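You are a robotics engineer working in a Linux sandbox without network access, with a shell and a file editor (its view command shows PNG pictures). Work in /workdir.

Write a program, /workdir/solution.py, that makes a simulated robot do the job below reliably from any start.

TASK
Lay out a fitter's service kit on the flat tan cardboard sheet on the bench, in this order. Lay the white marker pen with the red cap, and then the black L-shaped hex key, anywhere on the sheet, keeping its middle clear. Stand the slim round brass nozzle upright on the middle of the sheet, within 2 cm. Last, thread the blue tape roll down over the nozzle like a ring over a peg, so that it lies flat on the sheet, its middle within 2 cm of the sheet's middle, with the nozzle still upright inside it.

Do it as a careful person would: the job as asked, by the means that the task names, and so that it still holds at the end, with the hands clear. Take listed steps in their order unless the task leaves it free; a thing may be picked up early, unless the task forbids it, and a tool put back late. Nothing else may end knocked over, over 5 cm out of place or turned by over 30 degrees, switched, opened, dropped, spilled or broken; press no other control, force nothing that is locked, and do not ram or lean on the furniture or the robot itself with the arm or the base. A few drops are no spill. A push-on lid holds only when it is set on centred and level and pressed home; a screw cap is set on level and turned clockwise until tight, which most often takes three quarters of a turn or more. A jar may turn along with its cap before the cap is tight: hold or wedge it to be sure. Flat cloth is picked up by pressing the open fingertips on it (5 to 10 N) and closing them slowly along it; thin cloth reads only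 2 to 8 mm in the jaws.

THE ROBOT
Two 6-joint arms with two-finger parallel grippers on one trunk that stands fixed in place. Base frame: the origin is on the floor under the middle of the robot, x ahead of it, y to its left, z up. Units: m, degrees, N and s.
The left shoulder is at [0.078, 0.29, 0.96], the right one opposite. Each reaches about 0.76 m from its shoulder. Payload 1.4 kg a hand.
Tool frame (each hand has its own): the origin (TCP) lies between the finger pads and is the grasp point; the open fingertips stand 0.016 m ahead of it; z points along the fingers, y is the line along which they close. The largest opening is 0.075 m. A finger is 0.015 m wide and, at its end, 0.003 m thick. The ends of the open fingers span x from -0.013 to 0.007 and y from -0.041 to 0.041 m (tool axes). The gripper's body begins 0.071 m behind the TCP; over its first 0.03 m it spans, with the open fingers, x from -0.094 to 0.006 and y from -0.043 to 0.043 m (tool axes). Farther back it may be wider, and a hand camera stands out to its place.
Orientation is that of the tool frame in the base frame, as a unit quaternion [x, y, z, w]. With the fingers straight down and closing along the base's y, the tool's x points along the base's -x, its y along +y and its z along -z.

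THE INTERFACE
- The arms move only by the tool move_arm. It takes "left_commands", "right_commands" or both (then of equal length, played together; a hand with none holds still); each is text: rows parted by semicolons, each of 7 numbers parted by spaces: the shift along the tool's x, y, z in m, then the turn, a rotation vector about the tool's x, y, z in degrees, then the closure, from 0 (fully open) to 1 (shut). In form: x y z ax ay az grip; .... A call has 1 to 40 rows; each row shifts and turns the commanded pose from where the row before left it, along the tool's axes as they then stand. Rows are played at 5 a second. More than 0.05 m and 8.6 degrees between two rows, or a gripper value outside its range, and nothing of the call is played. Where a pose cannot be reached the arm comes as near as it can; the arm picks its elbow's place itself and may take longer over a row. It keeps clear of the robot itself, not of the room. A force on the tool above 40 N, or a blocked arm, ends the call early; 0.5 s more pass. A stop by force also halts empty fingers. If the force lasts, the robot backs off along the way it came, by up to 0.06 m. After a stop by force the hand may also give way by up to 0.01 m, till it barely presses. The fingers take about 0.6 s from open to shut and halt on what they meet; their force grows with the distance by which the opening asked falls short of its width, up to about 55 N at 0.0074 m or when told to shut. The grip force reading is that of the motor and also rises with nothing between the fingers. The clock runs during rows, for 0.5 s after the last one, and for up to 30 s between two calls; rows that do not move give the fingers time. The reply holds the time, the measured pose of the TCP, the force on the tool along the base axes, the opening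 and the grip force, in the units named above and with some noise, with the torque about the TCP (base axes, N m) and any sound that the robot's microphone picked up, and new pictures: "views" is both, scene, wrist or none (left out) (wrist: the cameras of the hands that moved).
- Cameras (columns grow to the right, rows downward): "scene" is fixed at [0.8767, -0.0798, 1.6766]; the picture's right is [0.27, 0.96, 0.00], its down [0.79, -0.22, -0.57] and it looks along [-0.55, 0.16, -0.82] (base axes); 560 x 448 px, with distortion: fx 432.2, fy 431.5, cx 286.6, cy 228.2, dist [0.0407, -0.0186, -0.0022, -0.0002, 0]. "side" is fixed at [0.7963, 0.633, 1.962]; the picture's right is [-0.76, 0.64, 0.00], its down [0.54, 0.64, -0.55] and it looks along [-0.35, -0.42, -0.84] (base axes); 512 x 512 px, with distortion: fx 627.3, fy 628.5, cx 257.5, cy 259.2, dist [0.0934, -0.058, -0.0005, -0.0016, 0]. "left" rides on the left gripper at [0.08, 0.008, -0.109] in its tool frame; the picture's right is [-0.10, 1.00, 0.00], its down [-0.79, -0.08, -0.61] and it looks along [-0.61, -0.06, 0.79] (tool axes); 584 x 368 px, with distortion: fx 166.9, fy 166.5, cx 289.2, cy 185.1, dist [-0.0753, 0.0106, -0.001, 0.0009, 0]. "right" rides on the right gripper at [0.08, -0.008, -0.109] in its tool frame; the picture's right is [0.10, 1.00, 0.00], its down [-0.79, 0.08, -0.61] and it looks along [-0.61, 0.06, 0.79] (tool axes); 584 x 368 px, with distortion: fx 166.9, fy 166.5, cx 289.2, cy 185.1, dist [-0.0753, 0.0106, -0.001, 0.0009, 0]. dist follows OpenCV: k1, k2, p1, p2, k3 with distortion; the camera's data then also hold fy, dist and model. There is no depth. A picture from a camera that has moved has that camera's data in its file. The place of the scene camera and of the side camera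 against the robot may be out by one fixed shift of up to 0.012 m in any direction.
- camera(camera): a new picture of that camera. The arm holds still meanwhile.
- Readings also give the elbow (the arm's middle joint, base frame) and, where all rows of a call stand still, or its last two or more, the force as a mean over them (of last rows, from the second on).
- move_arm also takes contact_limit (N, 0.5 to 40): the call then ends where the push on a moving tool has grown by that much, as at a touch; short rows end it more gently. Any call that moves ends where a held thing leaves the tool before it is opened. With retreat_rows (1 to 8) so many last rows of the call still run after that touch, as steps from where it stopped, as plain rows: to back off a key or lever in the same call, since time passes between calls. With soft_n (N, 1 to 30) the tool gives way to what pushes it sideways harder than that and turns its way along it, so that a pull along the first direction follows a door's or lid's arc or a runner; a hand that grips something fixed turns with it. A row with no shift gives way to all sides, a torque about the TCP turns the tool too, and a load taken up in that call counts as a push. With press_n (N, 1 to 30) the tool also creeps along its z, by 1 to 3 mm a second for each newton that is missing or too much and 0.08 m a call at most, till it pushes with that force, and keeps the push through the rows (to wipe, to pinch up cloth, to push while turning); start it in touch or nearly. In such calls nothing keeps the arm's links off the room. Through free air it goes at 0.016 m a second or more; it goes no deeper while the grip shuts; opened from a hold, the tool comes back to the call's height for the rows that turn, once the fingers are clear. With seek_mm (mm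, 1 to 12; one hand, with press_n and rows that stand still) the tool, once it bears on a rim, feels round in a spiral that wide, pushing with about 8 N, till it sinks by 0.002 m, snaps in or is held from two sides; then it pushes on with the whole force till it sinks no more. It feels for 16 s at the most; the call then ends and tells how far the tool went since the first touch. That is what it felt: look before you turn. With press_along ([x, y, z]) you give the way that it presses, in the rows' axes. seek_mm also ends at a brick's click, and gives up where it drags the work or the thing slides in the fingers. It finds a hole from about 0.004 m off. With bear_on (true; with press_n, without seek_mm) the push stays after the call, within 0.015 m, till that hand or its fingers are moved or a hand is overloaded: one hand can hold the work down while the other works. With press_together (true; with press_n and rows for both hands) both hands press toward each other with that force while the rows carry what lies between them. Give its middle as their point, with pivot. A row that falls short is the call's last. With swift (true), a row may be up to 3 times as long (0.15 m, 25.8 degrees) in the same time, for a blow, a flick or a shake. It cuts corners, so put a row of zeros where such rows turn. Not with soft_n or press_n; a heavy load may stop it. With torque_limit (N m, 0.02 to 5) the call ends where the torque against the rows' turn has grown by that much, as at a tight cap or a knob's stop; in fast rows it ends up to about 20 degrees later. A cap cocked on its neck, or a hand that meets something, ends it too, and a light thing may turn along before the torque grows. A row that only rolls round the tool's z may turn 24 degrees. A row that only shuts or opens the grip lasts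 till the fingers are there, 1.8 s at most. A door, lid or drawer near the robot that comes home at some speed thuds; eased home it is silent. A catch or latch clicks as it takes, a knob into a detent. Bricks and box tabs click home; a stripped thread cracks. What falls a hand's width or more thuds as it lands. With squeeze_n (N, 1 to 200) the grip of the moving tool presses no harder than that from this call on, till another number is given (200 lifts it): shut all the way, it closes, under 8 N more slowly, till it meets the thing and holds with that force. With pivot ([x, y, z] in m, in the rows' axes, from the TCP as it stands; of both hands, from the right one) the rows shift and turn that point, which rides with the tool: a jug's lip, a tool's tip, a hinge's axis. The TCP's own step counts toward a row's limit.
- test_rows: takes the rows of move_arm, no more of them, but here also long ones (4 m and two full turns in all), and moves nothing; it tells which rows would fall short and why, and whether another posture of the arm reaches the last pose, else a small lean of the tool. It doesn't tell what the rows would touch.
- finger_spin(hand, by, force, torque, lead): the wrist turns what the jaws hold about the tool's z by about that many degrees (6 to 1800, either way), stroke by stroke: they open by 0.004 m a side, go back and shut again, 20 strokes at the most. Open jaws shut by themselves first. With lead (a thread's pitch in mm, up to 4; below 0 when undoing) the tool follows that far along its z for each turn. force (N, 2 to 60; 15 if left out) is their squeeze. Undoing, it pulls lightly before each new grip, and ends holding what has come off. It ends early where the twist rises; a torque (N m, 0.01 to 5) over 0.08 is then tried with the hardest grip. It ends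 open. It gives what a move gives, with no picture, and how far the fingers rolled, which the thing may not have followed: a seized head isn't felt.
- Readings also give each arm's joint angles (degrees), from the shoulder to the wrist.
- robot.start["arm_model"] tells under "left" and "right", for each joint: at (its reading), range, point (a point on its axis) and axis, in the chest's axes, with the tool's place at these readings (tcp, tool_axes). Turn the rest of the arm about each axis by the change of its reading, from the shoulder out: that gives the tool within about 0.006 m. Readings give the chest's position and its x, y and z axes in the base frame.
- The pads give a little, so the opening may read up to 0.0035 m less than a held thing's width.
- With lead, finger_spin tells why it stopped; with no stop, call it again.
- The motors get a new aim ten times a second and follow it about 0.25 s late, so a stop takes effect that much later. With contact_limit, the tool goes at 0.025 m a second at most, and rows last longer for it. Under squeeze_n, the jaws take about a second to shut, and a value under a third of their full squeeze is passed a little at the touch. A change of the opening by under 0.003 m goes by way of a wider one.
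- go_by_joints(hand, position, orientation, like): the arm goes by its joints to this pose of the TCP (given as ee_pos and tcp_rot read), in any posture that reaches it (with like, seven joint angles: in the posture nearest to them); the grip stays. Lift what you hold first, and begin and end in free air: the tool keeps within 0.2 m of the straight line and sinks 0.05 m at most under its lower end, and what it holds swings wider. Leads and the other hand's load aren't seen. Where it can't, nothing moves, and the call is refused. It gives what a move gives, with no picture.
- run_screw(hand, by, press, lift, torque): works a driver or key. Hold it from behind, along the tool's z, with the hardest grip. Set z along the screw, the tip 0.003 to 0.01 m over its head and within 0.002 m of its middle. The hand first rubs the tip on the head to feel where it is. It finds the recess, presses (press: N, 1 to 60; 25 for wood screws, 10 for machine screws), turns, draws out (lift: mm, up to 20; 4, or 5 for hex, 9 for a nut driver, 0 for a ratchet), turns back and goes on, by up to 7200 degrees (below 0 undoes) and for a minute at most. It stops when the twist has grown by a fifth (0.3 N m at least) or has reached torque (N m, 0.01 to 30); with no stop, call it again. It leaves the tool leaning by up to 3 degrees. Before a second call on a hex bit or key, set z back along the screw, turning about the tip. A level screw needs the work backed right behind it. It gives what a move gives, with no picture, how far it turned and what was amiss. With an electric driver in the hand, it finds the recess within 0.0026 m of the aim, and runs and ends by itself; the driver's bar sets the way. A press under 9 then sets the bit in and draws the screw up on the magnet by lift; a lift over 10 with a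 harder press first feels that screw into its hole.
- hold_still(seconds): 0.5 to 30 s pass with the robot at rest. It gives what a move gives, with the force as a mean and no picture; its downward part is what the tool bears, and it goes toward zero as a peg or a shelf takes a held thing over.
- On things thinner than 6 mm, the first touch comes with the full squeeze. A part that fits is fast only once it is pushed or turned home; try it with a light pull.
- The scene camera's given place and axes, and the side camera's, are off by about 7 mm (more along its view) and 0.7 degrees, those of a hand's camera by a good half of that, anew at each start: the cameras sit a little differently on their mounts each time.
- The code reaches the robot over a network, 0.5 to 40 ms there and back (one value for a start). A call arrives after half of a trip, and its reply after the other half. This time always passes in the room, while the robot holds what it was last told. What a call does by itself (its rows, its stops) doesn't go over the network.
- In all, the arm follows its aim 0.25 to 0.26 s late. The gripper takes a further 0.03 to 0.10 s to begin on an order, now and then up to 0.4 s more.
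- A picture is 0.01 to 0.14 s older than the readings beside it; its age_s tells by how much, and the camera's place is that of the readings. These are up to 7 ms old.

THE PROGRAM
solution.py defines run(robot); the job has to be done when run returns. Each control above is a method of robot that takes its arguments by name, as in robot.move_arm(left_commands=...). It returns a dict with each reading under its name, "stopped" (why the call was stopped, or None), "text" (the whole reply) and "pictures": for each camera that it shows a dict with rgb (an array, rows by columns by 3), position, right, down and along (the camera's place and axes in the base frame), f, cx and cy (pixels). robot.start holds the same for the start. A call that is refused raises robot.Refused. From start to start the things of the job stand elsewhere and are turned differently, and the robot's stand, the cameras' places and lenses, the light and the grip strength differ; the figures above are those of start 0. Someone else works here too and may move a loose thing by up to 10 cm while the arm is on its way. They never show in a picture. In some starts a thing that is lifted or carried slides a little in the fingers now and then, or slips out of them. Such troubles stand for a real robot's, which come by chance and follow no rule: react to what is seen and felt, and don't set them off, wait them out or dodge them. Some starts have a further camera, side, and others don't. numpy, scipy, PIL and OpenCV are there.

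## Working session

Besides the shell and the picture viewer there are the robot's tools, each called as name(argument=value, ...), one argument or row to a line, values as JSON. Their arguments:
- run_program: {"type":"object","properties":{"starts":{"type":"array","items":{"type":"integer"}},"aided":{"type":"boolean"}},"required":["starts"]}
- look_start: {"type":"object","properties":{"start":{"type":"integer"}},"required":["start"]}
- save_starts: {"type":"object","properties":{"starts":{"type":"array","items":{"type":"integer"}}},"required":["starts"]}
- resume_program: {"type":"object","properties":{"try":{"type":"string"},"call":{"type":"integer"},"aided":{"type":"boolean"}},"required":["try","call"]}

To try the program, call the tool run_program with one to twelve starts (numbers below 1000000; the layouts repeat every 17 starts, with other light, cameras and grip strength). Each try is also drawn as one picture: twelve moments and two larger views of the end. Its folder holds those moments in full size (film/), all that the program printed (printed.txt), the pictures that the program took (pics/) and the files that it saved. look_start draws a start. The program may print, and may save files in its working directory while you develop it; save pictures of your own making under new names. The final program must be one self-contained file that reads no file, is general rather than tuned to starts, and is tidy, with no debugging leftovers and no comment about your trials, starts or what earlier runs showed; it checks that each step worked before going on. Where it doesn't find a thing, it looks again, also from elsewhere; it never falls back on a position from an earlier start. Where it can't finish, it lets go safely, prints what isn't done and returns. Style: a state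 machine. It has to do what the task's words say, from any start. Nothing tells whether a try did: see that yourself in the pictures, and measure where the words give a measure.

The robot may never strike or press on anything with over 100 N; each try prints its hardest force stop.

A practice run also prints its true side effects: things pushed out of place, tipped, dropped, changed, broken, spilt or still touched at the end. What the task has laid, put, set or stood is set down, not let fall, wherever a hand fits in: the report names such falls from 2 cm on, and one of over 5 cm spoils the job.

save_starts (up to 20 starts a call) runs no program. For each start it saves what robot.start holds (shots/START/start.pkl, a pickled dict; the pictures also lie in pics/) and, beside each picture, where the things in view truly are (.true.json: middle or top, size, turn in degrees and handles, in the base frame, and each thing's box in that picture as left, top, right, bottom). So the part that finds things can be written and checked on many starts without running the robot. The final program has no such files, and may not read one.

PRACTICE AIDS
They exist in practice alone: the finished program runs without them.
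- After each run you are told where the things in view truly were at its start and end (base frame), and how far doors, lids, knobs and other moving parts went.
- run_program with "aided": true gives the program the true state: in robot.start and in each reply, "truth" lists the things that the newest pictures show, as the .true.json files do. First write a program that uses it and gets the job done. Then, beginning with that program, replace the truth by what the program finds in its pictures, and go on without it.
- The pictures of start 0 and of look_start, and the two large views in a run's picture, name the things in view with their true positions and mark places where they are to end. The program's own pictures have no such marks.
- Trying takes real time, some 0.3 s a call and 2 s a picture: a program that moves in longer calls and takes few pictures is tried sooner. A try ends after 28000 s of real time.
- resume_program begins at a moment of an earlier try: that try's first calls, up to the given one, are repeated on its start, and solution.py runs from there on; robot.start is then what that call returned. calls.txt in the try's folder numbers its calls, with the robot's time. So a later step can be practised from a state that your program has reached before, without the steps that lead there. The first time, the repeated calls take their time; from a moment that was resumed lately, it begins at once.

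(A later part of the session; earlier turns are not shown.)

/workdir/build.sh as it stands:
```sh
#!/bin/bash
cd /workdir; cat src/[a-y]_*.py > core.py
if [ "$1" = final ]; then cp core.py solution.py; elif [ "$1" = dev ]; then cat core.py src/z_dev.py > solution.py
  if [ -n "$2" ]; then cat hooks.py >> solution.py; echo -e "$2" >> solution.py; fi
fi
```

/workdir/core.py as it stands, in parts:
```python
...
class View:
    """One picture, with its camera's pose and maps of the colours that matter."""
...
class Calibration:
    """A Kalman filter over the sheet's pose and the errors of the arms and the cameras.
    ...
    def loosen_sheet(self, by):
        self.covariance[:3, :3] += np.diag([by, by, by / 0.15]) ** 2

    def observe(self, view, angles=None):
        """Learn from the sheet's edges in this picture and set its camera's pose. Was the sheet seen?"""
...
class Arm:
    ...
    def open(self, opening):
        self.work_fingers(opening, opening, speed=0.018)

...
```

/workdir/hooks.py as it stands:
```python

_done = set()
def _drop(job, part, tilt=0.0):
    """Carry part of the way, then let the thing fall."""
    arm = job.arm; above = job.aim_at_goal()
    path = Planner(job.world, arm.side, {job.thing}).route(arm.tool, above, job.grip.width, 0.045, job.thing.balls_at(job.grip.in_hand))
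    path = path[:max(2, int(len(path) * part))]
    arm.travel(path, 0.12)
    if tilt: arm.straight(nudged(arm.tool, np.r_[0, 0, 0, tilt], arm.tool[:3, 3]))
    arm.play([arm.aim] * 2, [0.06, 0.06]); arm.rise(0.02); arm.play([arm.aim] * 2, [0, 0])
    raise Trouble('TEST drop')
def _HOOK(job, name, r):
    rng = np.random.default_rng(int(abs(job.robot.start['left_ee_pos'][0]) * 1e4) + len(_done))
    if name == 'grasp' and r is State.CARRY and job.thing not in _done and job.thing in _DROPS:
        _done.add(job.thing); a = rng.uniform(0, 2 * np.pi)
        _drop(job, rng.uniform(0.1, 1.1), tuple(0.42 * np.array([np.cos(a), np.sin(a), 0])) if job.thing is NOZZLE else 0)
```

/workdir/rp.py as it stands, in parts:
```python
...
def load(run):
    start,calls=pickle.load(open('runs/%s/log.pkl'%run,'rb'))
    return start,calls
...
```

run_program(
  starts=[114,115,116,117,118,119,120,121,122,123,125,126],
)

```text
start 114: the program ran to its end; ended at 177 s after 155 calls; force stops 0; side effects: none; picture: runs/019_start114/film.png
truly, at the start (base frame, m): marker pen middle [0.394, 0.419, 0.769], turned 125.0 degrees; corrugated layer pad middle [0.42, -0.05, 0.761], turned 0.0 degrees; hex key middle [0.378, -0.425, 0.762], turned 1.0 degrees; brass nozzle middle [0.502, -0.375, 0.785], turned 125.0 degrees; masking tape middle [0.334, 0.171, 0.772], turned 92.0 degrees; bench carton front flap middle [0.554, -0.475, 0.84], turned to 258.0 degrees (shut 0.0, open 240.0); brass fitting middle [0.609, 0.448, 0.807], turned 161.0 degrees; brass fitting middle [0.609, 0.411, 0.807], turned 40.0 degrees; brass fitting middle [0.61, 0.485, 0.807], turned 90.0 degrees; brass fitting middle [0.61, 0.375, 0.807], turned 164.0 degrees; brass fitting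 middle [0.609, 0.338, 0.807], turned 160.0 degrees; brass fitting middle [0.61, 0.301, 0.807], turned 157.0 degrees; brass fitting middle [0.646, 0.448, 0.807], turned 156.0 degrees; brass fitting middle [0.646, 0.411, 0.807], turned 42.0 degrees; brass fitting middle [0.646, 0.486, 0.807], turned -33.0 degrees; brass fitting middle [0.609, 0.264, 0.807], turned -80.0 degrees
truly, at the end (base frame, m): marker pen middle [0.415, 0.063, 0.772], turned 165.0 degrees; corrugated layer pad middle [0.42, -0.05, 0.761], turned 0.0 degrees; hex key middle [0.432, -0.151, 0.765], turned 0.0 degrees; brass nozzle middle [0.422, -0.05, 0.788], turned 125.0 degrees; masking tape middle [0.415, -0.048, 0.775], turned 89.0 degrees; bench carton front flap middle [0.554, -0.475, 0.84], turned to 258.0 degrees (shut 0.0, open 240.0); brass fitting middle [0.609, 0.448, 0.807], turned 161.0 degrees; brass fitting middle [0.609, 0.411, 0.807], turned 40.0 degrees; brass fitting middle [0.61, 0.485, 0.807], turned 90.0 degrees; brass fitting middle [0.61, 0.375, 0.807], turned 164.0 degrees; brass fitting middle [0.609, 0.338, 0.807], turned 160.0 degrees; brass fitting middle [0.61, 0.301, 0.807], turned 157.0 degrees; brass fitting middle [0.646, 0.448, 0.807], turned 156.0 degrees; brass fitting middle [0.646, 0.411, 0.807], turned 42.0 degrees; brass fitting middle [0.609, 0.264, 0.807], turned -80.0 degrees; brass fitting middle [0.646, 0.486, 0.807], turned -33.0 degrees
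truly, parts that move: bench carton front flap turns from 0 (shut) to 240 (open) degrees: 258 at the start, 258 to 258 on the way, 258 at the end; bench carton left flap turns from 0 (shut) to 240 (open) degrees: 255 at the start, 255 to 255 on the way, 255 at the end; bench carton right flap turns from 0 (shut) to 240 (open) degrees: 255 at the start, 255 to 255 on the way, 255 at the end
The kit is laid out.

start 115: the program ran to its end; ended at 181 s after 164 calls; force stops 0; side effects: none; picture: runs/019_start115/film.png
truly, at the start (base frame, m): marker pen middle [0.42, 0.486, 0.769], turned 124.0 degrees; corrugated layer pad middle [0.442, -0.019, 0.761], turned -2.0 degrees; hex key middle [0.385, -0.257, 0.762], turned 49.0 degrees; brass nozzle middle [0.543, -0.279, 0.785], turned 179.0 degrees; masking tape middle [0.392, 0.262, 0.772], turned -101.0 degrees; brass fitting middle [0.66, 0.172, 0.807], turned -26.0 degrees; brass fitting middle [0.659, 0.136, 0.807], turned -139.0 degrees; brass fitting middle [0.66, 0.278, 0.807], turned 157.0 degrees; brass fitting middle [0.659, 0.314, 0.807], turned -80.0 degrees
truly, at the end (base frame, m): marker pen middle [0.443, 0.094, 0.772], turned 163.0 degrees; corrugated layer pad middle [0.442, -0.019, 0.761], turned -2.0 degrees; hex key middle [0.449, -0.135, 0.765], turned 13.0 degrees; brass nozzle middle [0.444, -0.021, 0.788], turned -178.0 degrees; masking tape middle [0.44, -0.009, 0.775], turned -97.0 degrees; bench carton front flap middle [0.604, -0.425, 0.84], turned to 258.0 degrees (shut 0.0, open 240.0); brass fitting middle [0.659, 0.461, 0.807], turned 40.0 degrees; brass fitting middle [0.66, 0.425, 0.807], turned 164.0 degrees; brass fitting middle [0.659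, 0.388, 0.807], turned 160.0 degrees; brass fitting middle [0.659, 0.498, 0.807], turned 161.0 degrees; brass fitting middle [0.66, 0.351, 0.807], turned 157.0 degrees; brass fitting middle [0.66, 0.535, 0.807], turned 90.0 degrees; brass fitting middle [0.659, 0.314, 0.807], turned -80.0 degrees; brass fitting middle [0.66, 0.278, 0.807], turned 157.0 degrees; brass fitting middle [0.697, 0.424, 0.807], turned 20.0 degrees
truly, parts that move: bench carton front flap turns from 0 (shut) to 240 (open) degrees: 258 at the start, 258 to 258 on the way, 258 at the end; bench carton left flap turns from 0 (shut) to 240 (open) degrees: 255 at the start, 255 to 255 on the way, 255 at the end; bench carton right flap turns from 0 (shut) to 240 (open) degrees: 255 at the start, 255 to 255 on the way, 255 at the end
The kit is laid out.

start 116: the program ran to its end; ended at 178 s after 156 calls; force stops 0; side effects: none; picture: runs/019_start116/film.png
truly, at the start (base frame, m): marker pen middle [0.412, 0.447, 0.769], turned 71.0 degrees; corrugated layer pad middle [0.459, -0.085, 0.761], turned 21.0 degrees; hex key middle [0.493, -0.384, 0.762], turned 155.0 degrees; brass nozzle middle [0.509, -0.3, 0.785], turned -95.0 degrees; masking tape middle [0.465, 0.221, 0.772], turned 4.0 degrees; brass fitting middle [0.659, 0.448, 0.807], turned 161.0 degrees; brass fitting middle [0.66, 0.485, 0.807], turned 90.0 degrees; brass fitting middle [0.659, 0.411, 0.807], turned 40.0 degrees; brass fitting middle [0.66, 0.375, 0.807], turned 164.0 degrees; brass fitting middle [0.659, 0.338, 0.807], turned 160.0 degrees; brass fitting middle [0.659, 0.086, 0.807], turned -139.0 degrees
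truly, at the end (base frame, m): marker pen middle [0.42, 0.019, 0.772], turned 37.0 degrees; corrugated layer pad middle [0.459, -0.085, 0.761], turned 21.0 degrees; hex key middle [0.51, -0.198, 0.765], turned -174.0 degrees; brass nozzle middle [0.459, -0.086, 0.788], turned -94.0 degrees; masking tape middle [0.454, -0.082, 0.775], turned -3.0 degrees; bench carton front flap middle [0.604, -0.475, 0.84], turned to 258.0 degrees (shut 0.0, open 240.0); brass fitting middle [0.659, 0.448, 0.807], turned 161.0 degrees; brass fitting middle [0.659, 0.411, 0.807], turned 40.0 degrees; brass fitting middle [0.66, 0.485, 0.807], turned 90.0 degrees; brass fitting middle [0.66, 0.375, 0.807], turned 164.0 degrees; brass fitting middle [0.659, 0.338, 0.807], turned 160.0 degrees; brass fitting middle [0.66, 0.301, 0.807], turned 157.0 degrees; brass fitting middle [0.659, 0.264, 0.807], turned -80.0 degrees; brass fitting middle [0.696, 0.448, 0.807], turned 156.0 degrees
truly, parts that move: bench carton front flap turns from 0 (shut) to 240 (open) degrees: 258 at the start, 258 to 258 on the way, 258 at the end; bench carton left flap turns from 0 (shut) to 240 (open) degrees: 255 at the start, 255 to 255 on the way, 255 at the end; bench carton right flap turns from 0 (shut) to 240 (open) degrees: 255 at the start, 255 to 255 on the way, 255 at the end
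The kit is laid out.

start 117: the program ran to its end; ended at 267 s after 230 calls; force stops 0; side effects: none; picture: runs/019_start117/film.png
truly, at the start (base frame, m): marker pen middle [0.543, 0.307, 0.769], turned 80.0 degrees; corrugated layer pad middle [0.496, -0.105, 0.761], turned 3.0 degrees; hex key middle [0.472, -0.354, 0.762], turned -156.0 degrees; brass nozzle middle [0.581, -0.425, 0.785], turned -136.0 degrees; masking tape middle [0.489, 0.136, 0.772], turned 86.0 degrees; brass fitting middle [0.66, 0.435, 0.807], turned 90.0 degrees; brass fitting middle [0.659, 0.398, 0.807], turned 161.0 degrees; brass fitting middle [0.659, 0.361, 0.807], turned 40.0 degrees; bench carton front flap middle [0.604, -0.525, 0.84], turned to 258.0 degrees (shut 0.0, open 240.0); brass fitting middle [0.66, 0.325, 0.807], turned 164.0 degrees; brass fitting middle [0.659, 0.288, 0.807], turned 160.0 degrees
truly, at the end (base frame, m): marker pen middle [0.488, 0.016, 0.771], turned 20.0 degrees; corrugated layer pad middle [0.495, -0.08, 0.761], turned 5.0 degrees; hex key middle [0.501, -0.2, 0.765], turned -176.0 degrees; brass nozzle middle [0.495, -0.078, 0.788], turned -68.0 degrees; masking tape middle [0.492, -0.082, 0.775], turned 90.0 degrees; bench carton front flap middle [0.604, -0.525, 0.84], turned to 258.0 degrees (shut 0.0, open 240.0); brass fitting middle [0.66, 0.435, 0.807], turned 90.0 degrees; brass fitting middle [0.659, 0.398, 0.807], turned 161.0 degrees; brass fitting middle [0.659, 0.361, 0.807], turned 40.0 degrees; brass fitting middle [0.66, 0.325, 0.807], turned 164.0 degrees; brass fitting middle [0.659, 0.288, 0.807], turned 160.0 degrees
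truly, parts that move: bench carton front flap turns from 0 (shut) to 240 (open) degrees: 258 at the start, 258 to 258 on the way, 258 at the end; bench carton left flap turns from 0 (shut) to 240 (open) degrees: 255 at the start, 255 to 255 on the way, 255 at the end; bench carton right flap turns from 0 (shut) to 240 (open) degrees: 255 at the start, 255 to 255 on the way, 255 at the end; bench carton back flap turns from 0 (shut) to 240 (open) degrees: 258 at the start, 258 to 258 on the way, 258 at the end
CARRY: stopped in row 12 (left hand): the held thing left the tool; the commanded pose is now the measured one
CARRY: stopped in row 17 (right hand): the held thing left the tool; the commanded pose is now the measured one
GRASP: the brass nozzle is not in the hand
The kit is laid out.

start 118: the program ran to its end; ended at 184 s after 154 calls; force stops 0; side effects: none; picture: runs/019_start118/film.png
truly, at the start (base frame, m): marker pen middle [0.51, 0.274, 0.769], turned 159.0 degrees; corrugated layer pad middle [0.52, -0.1, 0.761], turned 0.0 degrees; hex key middle [0.469, -0.332, 0.762], turned -130.0 degrees; brass nozzle middle [0.629, -0.401, 0.785], turned 86.0 degrees; masking tape middle [0.48, 0.148, 0.772], turned -169.0 degrees
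truly, at the end (base frame, m): marker pen middle [0.516, 0.014, 0.772], turned 164.0 degrees; corrugated layer pad middle [0.52, -0.1, 0.761], turned 0.0 degrees; hex key middle [0.532, -0.221, 0.765], turned 180.0 degrees; brass nozzle middle [0.522, -0.102, 0.788], turned 85.0 degrees; masking tape middle [0.518, -0.095, 0.775], turned -163.0 degrees; bench carton front flap middle [0.654, -0.525, 0.84], turned to 258.0 degrees (shut 0.0, open 240.0)
truly, parts that move: bench carton front flap turns from 0 (shut) to 240 (open) degrees: 258 at the start, 258 to 258 on the way, 258 at the end; bench carton left flap turns from 0 (shut) to 240 (open) degrees: 255 at the start, 255 to 255 on the way, 255 at the end; bench carton right flap turns from 0 (shut) to 240 (open) degrees: 255 at the start, 255 to 255 on the way, 255 at the end
The kit is laid out.

start 119: the program ran to its end; ended at 193 s after 169 calls; force stops 0; side effects: none; picture: runs/019_start119/film.png
truly, at the start (base frame, m): marker pen middle [0.51, 0.437, 0.769], turned 44.0 degrees; corrugated layer pad middle [0.474, -0.006, 0.761], turned -166.0 degrees; hex key middle [0.379, -0.35, 0.762], turned 108.0 degrees; brass nozzle middle [0.391, -0.266, 0.785], turned -83.0 degrees; masking tape middle [0.397, 0.258, 0.772], turned -6.0 degrees; brass fitting middle [0.66, 0.228, 0.807], turned 157.0 degrees; brass fitting middle [0.66, 0.122, 0.807], turned -26.0 degrees; brass fitting middle [0.659, 0.264, 0.807], turned -80.0 degrees; brass fitting middle [0.659, 0.086, 0.807], turned -139.0 degrees; brass fitting middle [0.66, 0.301, 0.807], turned 157.0 degrees; brass fitting middle [0.659, 0.338, 0.807], turned 160.0 degrees; brass fitting middle [0.696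, 0.227, 0.807], turned 28.0 degrees; brass fitting middle [0.696, 0.123, 0.807], turned -150.0 degrees; brass fitting middle [0.696, 0.264, 0.807], turned 85.0 degrees; brass fitting middle [0.66, 0.375, 0.807], turned 164.0 degrees; brass fitting middle [0.697, 0.086, 0.807], turned 159.0 degrees
truly, at the end (base frame, m): marker pen middle [0.446, 0.106, 0.772], turned 29.0 degrees; corrugated layer pad middle [0.474, -0.006, 0.761], turned -166.0 degrees; hex key middle [0.513, -0.125, 0.765], turned 178.0 degrees; brass nozzle middle [0.471, -0.008, 0.788], turned -78.0 degrees; masking tape middle [0.465, -0.001, 0.775], turned -17.0 degrees; bench carton front flap middle [0.604, -0.475, 0.84], turned to 258.0 degrees (shut 0.0, open 240.0); brass fitting middle [0.659, 0.448, 0.807], turned 161.0 degrees; brass fitting middle [0.659, 0.411, 0.807], turned 40.0 degrees; brass fitting middle [0.66, 0.485, 0.807], turned 90.0 degrees; brass fitting middle [0.66, 0.375, 0.807], turned 164.0 degrees; brass fitting middle [0.659, 0.338, 0.807], turned 160.0 degrees; brass fitting middle [0.66, 0.301, 0.807], turned 157.0 degrees; brass fitting middle [0.659, 0.264, 0.807], turned -80.0 degrees
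truly, parts that move: bench carton front flap turns from 0 (shut) to 240 (open) degrees: 258 at the start, 258 to 258 on the way, 258 at the end; bench carton left flap turns from 0 (shut) to 240 (open) degrees: 255 at the start, 255 to 255 on the way, 255 at the end; bench carton right flap turns from 0 (shut) to 240 (open) degrees: 255 at the start, 255 to 255 on the way, 255 at the end
DESCEND: the marker pen is not between the fingers
The kit is laid out.

start 120: the program ran to its end; ended at 188 s after 170 calls; force stops 0; side effects: none; picture: runs/019_start120/film.png
truly, at the start (base frame, m): marker pen middle [0.388, 0.386, 0.769], turned 12.0 degrees; corrugated layer pad middle [0.42, 0.0, 0.761], turned 0.0 degrees; hex key middle [0.46, -0.319, 0.762], turned 19.0 degrees; brass nozzle middle [0.478, -0.229, 0.785], turned -24.0 degrees; masking tape middle [0.367, 0.243, 0.772], turned 82.0 degrees; brass fitting middle [0.61, 0.172, 0.807], turned -26.0 degrees; brass fitting middle [0.609, 0.136, 0.807], turned -139.0 degrees; brass fitting middle [0.61, 0.278, 0.807], turned 157.0 degrees; brass fitting middle [0.646, 0.173, 0.807], turned -150.0 degrees; brass fitting middle [0.609, 0.314, 0.807], turned -80.0 degrees; brass fitting middle [0.647, 0.136, 0.807], turned 159.0 degrees; brass fitting middle [0.61, 0.351, 0.807], turned 157.0 degrees; brass fitting middle [0.646, 0.277, 0.807], turned 28.0 degrees; bench carton front flap middle [0.554, -0.425, 0.84], turned to 258.0 degrees (shut 0.0, open 240.0); brass fitting middle [0.646, 0.314, 0.807], turned 85.0 degrees; brass fitting middle [0.683, 0.172, 0.807], turned 160.0 degrees
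truly, at the end (base frame, m): marker pen middle [0.417, 0.11, 0.772], turned 15.0 degrees; corrugated layer pad middle [0.42, 0.0, 0.761], turned 0.0 degrees; hex key middle [0.434, -0.112, 0.765], turned 14.0 degrees; brass nozzle middle [0.42, 0.001, 0.788], turned 11.0 degrees; masking tape middle [0.414, 0.004, 0.775], turned 92.0 degrees; bench carton front flap middle [0.554, -0.425, 0.84], turned to 258.0 degrees (shut 0.0, open 240.0); brass fitting middle [0.61, 0.425, 0.807], turned 164.0 degrees; brass fitting middle [0.609, 0.461, 0.807], turned 40.0 degrees; brass fitting middle [0.609, 0.388, 0.807], turned 160.0 degrees; brass fitting middle [0.609, 0.498, 0.807], turned 161.0 degrees; brass fitting middle [0.61, 0.351, 0.807], turned 157.0 degrees; brass fitting middle [0.61, 0.535, 0.807], turned 90.0 degrees; brass fitting middle [0.609, 0.314, 0.807], turned -80.0 degrees; brass fitting middle [0.61, 0.278, 0.807], turned 157.0 degrees; brass fitting middle [0.647, 0.424, 0.807], turned 20.0 degrees; brass fitting middle [0.646, 0.461, 0.807], turned 42.0 degrees
truly, parts that move: bench carton front flap turns from 0 (shut) to 240 (open) degrees: 258 at the start, 258 to 258 on the way, 258 at the end; bench carton left flap turns from 0 (shut) to 240 (open) degrees: 255 at the start, 255 to 255 on the way, 255 at the end; bench carton right flap turns from 0 (shut) to 240 (open) degrees: 255 at the start, 255 to 255 on the way, 255 at the end
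DESCEND: the hex key is not between the fingers
The kit is laid out.

start 121: the program ran to its end; ended at 179 s after 159 calls; force stops 0; side effects: none; picture: runs/019_start121/film.png
truly, at the start (base frame, m): marker pen middle [0.472, 0.461, 0.769], turned 155.0 degrees; corrugated layer pad middle [0.498, 0.005, 0.761], turned -1.0 degrees; hex key middle [0.434, -0.407, 0.762], turned -152.0 degrees; brass nozzle middle [0.455, -0.232, 0.785], turned -43.0 degrees; masking tape middle [0.449, 0.333, 0.772], turned -179.0 degrees
truly, at the end (base frame, m): marker pen middle [0.499, 0.117, 0.772], turned 164.0 degrees; corrugated layer pad middle [0.499, 0.002, 0.761], turned -1.0 degrees; hex key middle [0.505, -0.119, 0.765], turned 179.0 degrees; brass nozzle middle [0.496, 0.002, 0.788], turned -44.0 degrees; masking tape middle [0.492, 0.007, 0.775], turned 171.0 degrees; bench carton front flap middle [0.654, -0.425, 0.84], turned to 258.0 degrees (shut 0.0, open 240.0)
truly, parts that move: bench carton front flap turns from 0 (shut) to 240 (open) degrees: 258 at the start, 258 to 258 on the way, 258 at the end; bench carton left flap turns from 0 (shut) to 240 (open) degrees: 255 at the start, 255 to 255 on the way, 255 at the end; bench carton right flap turns from 0 (shut) to 240 (open) degrees: 255 at the start, 255 to 255 on the way, 255 at the end
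The kit is laid out.

start 122: the program ran to its end; ended at 172 s after 153 calls; force stops 0; side effects: none; picture: runs/019_start122/film.png
truly, at the start (base frame, m): marker pen middle [0.506, 0.283, 0.769], turned 1.0 degrees; corrugated layer pad middle [0.442, -0.105, 0.761], turned 169.0 degrees; hex key middle [0.439, -0.483, 0.762], turned -151.0 degrees; brass nozzle middle [0.378, -0.303, 0.785], turned 90.0 degrees; masking tape middle [0.485, 0.158, 0.772], turned -87.0 degrees; bench carton front flap middle [0.604, -0.525, 0.84], turned to 258.0 degrees (shut 0.0, open 240.0); brass fitting middle [0.659, 0.398, 0.807], turned 161.0 degrees; brass fitting middle [0.66, 0.435, 0.807], turned 90.0 degrees; brass fitting middle [0.659, 0.361, 0.807], turned 40.0 degrees; brass fitting middle [0.66, 0.325, 0.807], turned 164.0 degrees; brass fitting middle [0.659, 0.288, 0.807], turned 160.0 degrees; brass fitting middle [0.696, 0.398, 0.807], turned 156.0 degrees; brass fitting middle [0.696, 0.436, 0.807], turned -33.0 degrees; brass fitting middle [0.66, 0.251, 0.807], turned 157.0 degrees; brass fitting middle [0.696, 0.361, 0.807], turned 42.0 degrees; brass fitting middle [0.697, 0.324, 0.807], turned 20.0 degrees
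truly, at the end (base frame, m): marker pen middle [0.464, 0.005, 0.772], turned 4.0 degrees; corrugated layer pad middle [0.442, -0.105, 0.761], turned 169.0 degrees; hex key middle [0.429, -0.226, 0.765], turned 169.0 degrees; brass nozzle middle [0.442, -0.106, 0.788], turned 88.0 degrees; masking tape middle [0.435, -0.104, 0.775], turned -95.0 degrees; bench carton front flap middle [0.604, -0.525, 0.84], turned to 258.0 degrees (shut 0.0, open 240.0); brass fitting middle [0.66, 0.435, 0.807], turned 90.0 degrees; brass fitting middle [0.659, 0.398, 0.807], turned 161.0 degrees; brass fitting middle [0.659, 0.361, 0.807], turned 40.0 degrees; brass fitting middle [0.66, 0.325, 0.807], turned 164.0 degrees; brass fitting middle [0.659, 0.288, 0.807], turned 160.0 degrees
truly, parts that move: bench carton front flap turns from 0 (shut) to 240 (open) degrees: 258 at the start, 258 to 258 on the way, 258 at the end; bench carton left flap turns from 0 (shut) to 240 (open) degrees: 255 at the start, 255 to 255 on the way, 255 at the end; bench carton right flap turns from 0 (shut) to 240 (open) degrees: 255 at the start, 255 to 255 on the way, 255 at the end
The kit is laid out.

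start 123: the program ran to its end; ended at 179 s after 158 calls; force stops 0; side effects: none; picture: runs/019_start123/film.png
truly, at the start (base frame, m): marker pen middle [0.482, 0.318, 0.769], turned -131.0 degrees; corrugated layer pad middle [0.524, -0.104, 0.761], turned 174.0 degrees; hex key middle [0.594, -0.447, 0.762], turned 43.0 degrees; brass nozzle middle [0.544, -0.301, 0.785], turned -71.0 degrees; masking tape middle [0.511, 0.168, 0.772], turned -168.0 degrees
truly, at the end (base frame, m): marker pen middle [0.535, 0.022, 0.771], turned -171.0 degrees; corrugated layer pad middle [0.524, -0.1, 0.761], turned 174.0 degrees; hex key middle [0.529, -0.214, 0.765], turned 9.0 degrees; brass nozzle middle [0.523, -0.102, 0.788], turned -67.0 degrees; masking tape middle [0.515, -0.096, 0.775], turned -177.0 degrees; bench carton front flap middle [0.654, -0.525, 0.84], turned to 258.0 degrees (shut 0.0, open 240.0)
truly, parts that move: bench carton front flap turns from 0 (shut) to 240 (open) degrees: 258 at the start, 258 to 258 on the way, 258 at the end; bench carton left flap turns from 0 (shut) to 240 (open) degrees: 255 at the start, 255 to 255 on the way, 255 at the end; bench carton right flap turns from 0 (shut) to 240 (open) degrees: 255 at the start, 255 to 255 on the way, 255 at the end; leak tester clamp turns from 0 (shut) to 100 (open) degrees: 100 at the start, 100 to 100 on the way, 100 at the end
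The kit is laid out.

start 125: the program ran to its end; ended at 182 s after 157 calls; force stops 0; side effects: none; picture: runs/019_start125/film.png
truly, at the start (base frame, m): marker pen middle [0.577, 0.276, 0.769], turned -100.0 degrees; corrugated layer pad middle [0.447, -0.096, 0.761], turned -174.0 degrees; hex key middle [0.433, -0.326, 0.762], turned 135.0 degrees; brass nozzle middle [0.527, -0.403, 0.785], turned -161.0 degrees; masking tape middle [0.451, 0.173, 0.772], turned -78.0 degrees; bench carton front flap middle [0.604, -0.525, 0.84], turned to 258.0 degrees (shut 0.0, open 240.0); brass fitting middle [0.66, 0.435, 0.807], turned 90.0 degrees; brass fitting middle [0.659, 0.398, 0.807], turned 161.0 degrees; brass fitting middle [0.659, 0.361, 0.807], turned 40.0 degrees; brass fitting middle [0.66, 0.325, 0.807], turned 164.0 degrees; brass fitting middle [0.659, 0.288, 0.807], turned 160.0 degrees; brass fitting middle [0.696, 0.436, 0.807], turned -33.0 degrees; brass fitting middle [0.696, 0.398, 0.807], turned 156.0 degrees; brass fitting middle [0.659, 0.036, 0.807], turned -139.0 degrees
truly, at the end (base frame, m): marker pen middle [0.439, 0.011, 0.772], turned -159.0 degrees; corrugated layer pad middle [0.449, -0.098, 0.761], turned -174.0 degrees; hex key middle [0.47, -0.22, 0.765], turned 171.0 degrees; brass nozzle middle [0.45, -0.098, 0.788], turned -163.0 degrees; masking tape middle [0.44, -0.089, 0.775], turned -72.0 degrees; bench carton front flap middle [0.604, -0.525, 0.84], turned to 258.0 degrees (shut 0.0, open 240.0); brass fitting middle [0.66, 0.435, 0.807], turned 90.0 degrees; brass fitting middle [0.659, 0.398, 0.807], turned 161.0 degrees; brass fitting middle [0.659, 0.361, 0.807], turned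 40.0 degrees; brass fitting middle [0.66, 0.325, 0.807], turned 164.0 degrees; brass fitting middle [0.659, 0.288, 0.807], turned 160.0 degrees
truly, parts that move: bench carton front flap turns from 0 (shut) to 240 (open) degrees: 258 at the start, 258 to 258 on the way, 258 at the end; bench carton left flap turns from 0 (shut) to 240 (open) degrees: 255 at the start, 255 to 255 on the way, 255 at the end; bench carton right flap turns from 0 (shut) to 240 (open) degrees: 255 at the start, 255 to 255 on the way, 255 at the end
The kit is laid out.

start 126: the program ran to its end; ended at 182 s after 155 calls; force stops 0; side effects: none; picture: runs/019_start126/film.png
truly, at the start (base frame, m): marker pen middle [0.524, 0.36, 0.769], turned -120.0 degrees; corrugated layer pad middle [0.47, 0.0, 0.761], turned 0.0 degrees; hex key middle [0.378, -0.298, 0.762], turned -113.0 degrees; brass nozzle middle [0.592, -0.317, 0.785], turned 0.0 degrees; masking tape middle [0.403, 0.25, 0.772], turned 173.0 degrees; brass fitting middle [0.659, 0.136, 0.807], turned -139.0 degrees; brass fitting middle [0.66, 0.172, 0.807], turned -26.0 degrees; brass fitting middle [0.66, 0.278, 0.807], turned 157.0 degrees; brass fitting middle [0.697, 0.136, 0.807], turned 159.0 degrees; bench carton front flap middle [0.604, -0.425, 0.84], turned to 258.0 degrees (shut 0.0, open 240.0); brass fitting middle [0.696, 0.173, 0.807], turned -150.0 degrees; brass fitting middle [0.659, 0.314, 0.807], turned -80.0 degrees
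truly, at the end (base frame, m): marker pen middle [0.467, 0.112, 0.772], turned -166.0 degrees; corrugated layer pad middle [0.47, 0.0, 0.761], turned 0.0 degrees; hex key middle [0.479, -0.122, 0.765], turned 180.0 degrees; brass nozzle middle [0.473, -0.002, 0.788], turned -5.0 degrees; masking tape middle [0.465, 0.003, 0.775], turned 172.0 degrees; bench carton front flap middle [0.604, -0.425, 0.84], turned to 258.0 degrees (shut 0.0, open 240.0); brass fitting middle [0.66, 0.425, 0.807], turned 164.0 degrees; brass fitting middle [0.659, 0.461, 0.807], turned 40.0 degrees; brass fitting middle [0.659, 0.388, 0.807], turned 160.0 degrees; brass fitting middle [0.659, 0.498, 0.807], turned 161.0 degrees; brass fitting middle [0.66, 0.351, 0.807], turned 157.0 degrees; brass fitting middle [0.66, 0.535, 0.807], turned 90.0 degrees; brass fitting middle [0.659, 0.314, 0.807], turned -80.0 degrees; brass fitting middle [0.66, 0.278, 0.807], turned 157.0 degrees
truly, parts that move: bench carton front flap turns from 0 (shut) to 240 (open) degrees: 258 at the start, 258 to 258 on the way, 258 at the end; bench carton left flap turns from 0 (shut) to 240 (open) degrees: 255 at the start, 255 to 255 on the way, 255 at the end; bench carton right flap turns from 0 (shut) to 240 (open) degrees: 255 at the start, 255 to 255 on the way, 255 at the end
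The kit is laid out.
```

View /workdir/runs/019_start117/film.png

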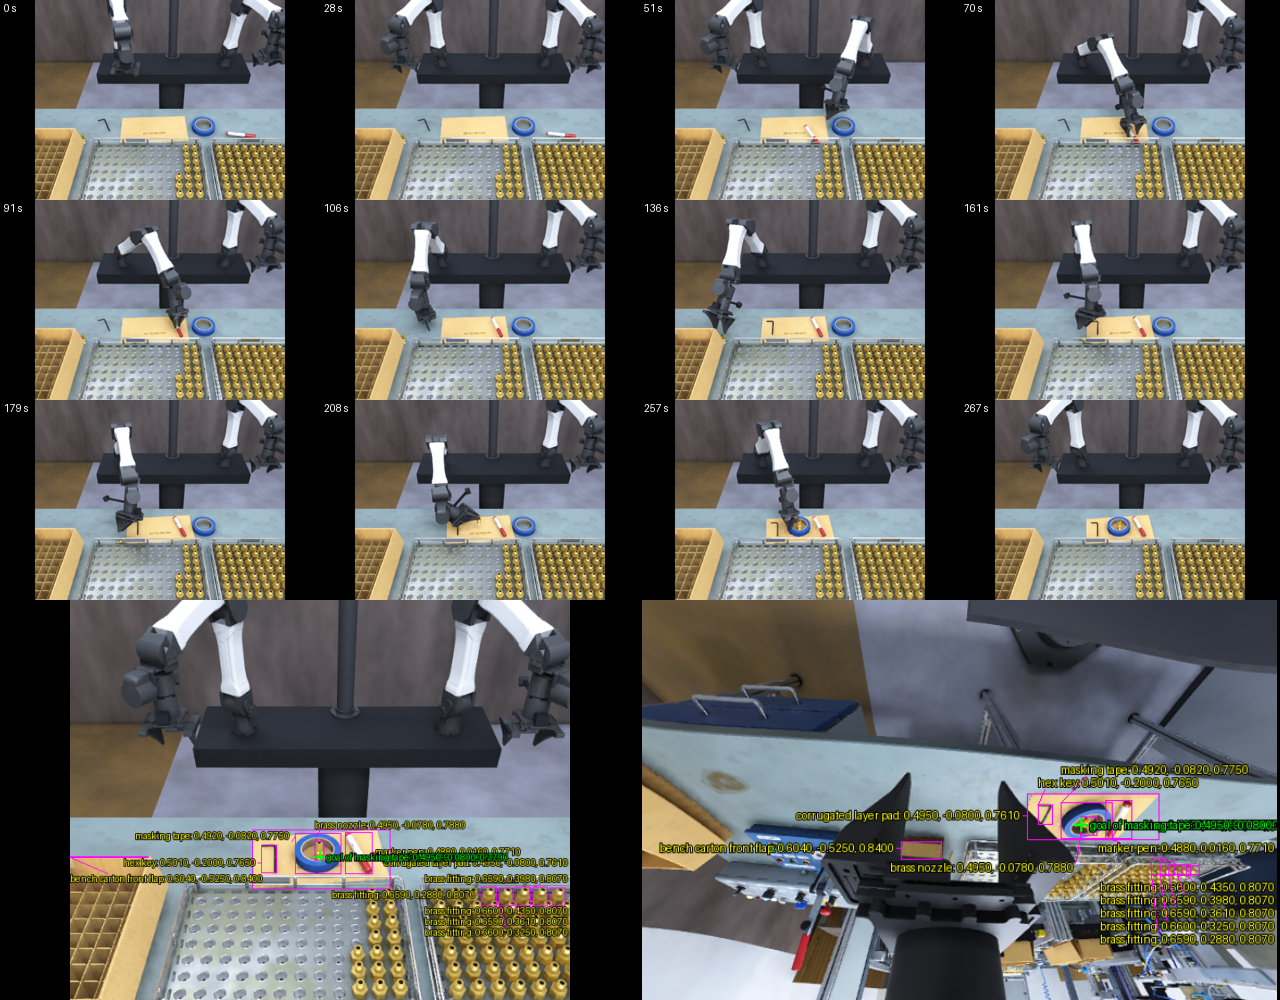

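```bash
cd /workdir && sed -n 1,6p runs/019_start117/calls.txt | cut -c1-200; ls runs/019_start117/pics | grep png | tr '\n' ' ' | sed 's/.png//g' | cut -c1-1400; cat runs/019_start117/pics/020_*.json 2>/dev/null | head -c 600
```

```text
1 1.5 s move_arm
2 3.7 s move_arm
3 3.8 s camera
4 7.8 s move_arm
5 7.8 s camera
6 11.1 s move_arm
000_left 000_right 000_scene 000_side 003_right 006_right 008_right 012_left 015_left 017_left 020_scene 021_side 024_scene 025_side 026_left 029_left 040_left 045_scene 046_side 047_left 052_scene 053_side 054_right 057_right 068_right 070_scene 071_side 072_right 090_scene 091_side 092_right 094_scene 095_side 096_right 099_right 110_right 112_scene 113_side 114_right 128_scene 129_side 130_right 133_scene 134_side 135_right 138_right 143_right 148_scene 149_side 150_right 154_scene 155_side 156_right 159_right 173_scene 174_side 175_right 178_scene 179_side 180_right 183_right 196_right 199_scene 200_side 201_right 213_scene 214_side 215_right 217_scene 218_side 219_right 224_right 228_right 231_scene 232_side 233_right 250_scene 251_side 252_right 255_scene 256_side 257_left 258_right 
{"position": [1.4147, -0.0704, 1.7], "right": [0.0038, 1.0, 0.0], "down": [0.6313, -0.0024, -0.7755], "along": [-0.7755, 0.0029, -0.6313], "f": 601.1, "cx": 286.6, "cy": 228.2, "fy": 600.3, "dist": [0.0407, -0.0186, -0.0022, -0.0002, 0], "model": "radial", "age_s": 0.068}
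```

```bash
cd /workdir && export OMP_NUM_THREADS=1 OPENBLAS_NUM_THREADS=1 && cat > t_sheet.py <<'EOF'
# where the sheet is in each picture of a fixed camera of a run
import sys, glob, json, cv2
from core import *
for run in sys.argv[1:]:
    cal=Calibration({},['side']); out=[]; last=None
    for f in sorted(glob.glob('runs/%s/pics/*_side.png'%run)):
        p=json.load(open(f[:-3]+'json')); p['rgb']=cv2.imread(f)[...,::-1]; v=View('side',p)
        cal.loosen_sheet(0.02); ok=cal.observe(v); s=cal.state[:3]*(1000,1000,57.3)
        if last is None or abs(s-last).max()>1.2: out.append('%s%s %s'%(f.split('/')[-1][:3],'' if ok else '?',s.round(1))); last=s.copy()
    print(run,'; '.join(out))
EOF
python t_sheet.py 019_start117 019_start121 019_start123 019_start125; python - <<'EOF'
import cv2, numpy as np
p='/workdir/runs/019_start117/pics/'
ims=[cv2.resize(cv2.imread(p+n+'_right.png')[30:270,130:450],None,fx=1.15,fy=1.15) for n in ('054','057','068','072','092','156','159','175','180','183','196','215')]
cv2.imwrite('/workdir/v/b.png',np.vstack([np.hstack(ims[i:i+4]) for i in (0,4,8)]))
EOF
```

```text
019_start117 000 [ 493.2 -106.1    2.4]; 021 [ 495.6 -106.9    2.4]; 025 [ 497.  -107.2    2.4]; 071 [ 498.3 -105.8    2.6]; 129 [ 499.7 -105.4    2.5]; 149 [497.2 -80.4   4.3]; 200 [498.6 -79.9   5. ]; 232 [498.2 -82.5   5.3]
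019_start121 000 [507.7   7.8  -1.6]; 085 [508.6   9.2  -1.5]; 134 [508.9   7.   -1.4]
019_start123 000 [ 526.8 -101.5   -5.8]; 024 [ 526.  -100.2   -5.8]; 104 [ 525.3 -101.5   -5.9]; 134 [524.6 -97.5  -5.9]
019_start125 000 [445.2 -98.6   6.2]; 062 [ 447.  -100.7    6.1]
```

View /workdir/v/b.png

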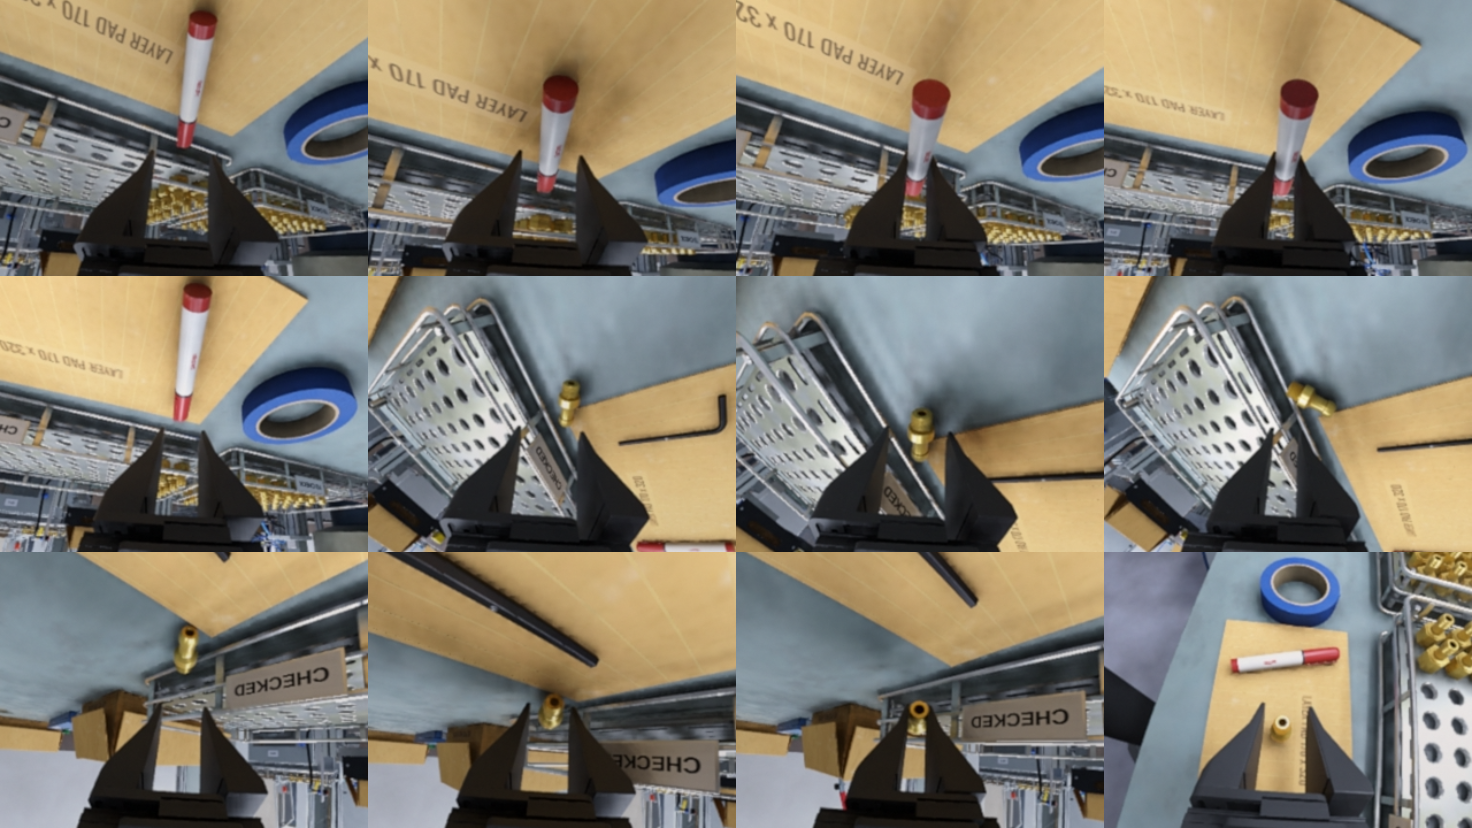

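```bash
cd /workdir && ./build.sh dev && cp core.py core_020.py && python -c "print([(n,n%17) for n in (1001,2502,7777,12345,40404,99999,123456,250001,500000,654321,876543,999998)])"
```

```text
[(1001, 15), (2502, 3), (7777, 8), (12345, 3), (40404, 12), (99999, 5), (123456, 2), (250001, 16), (500000, 13), (654321, 8), (876543, 6), (999998, 7)]
```

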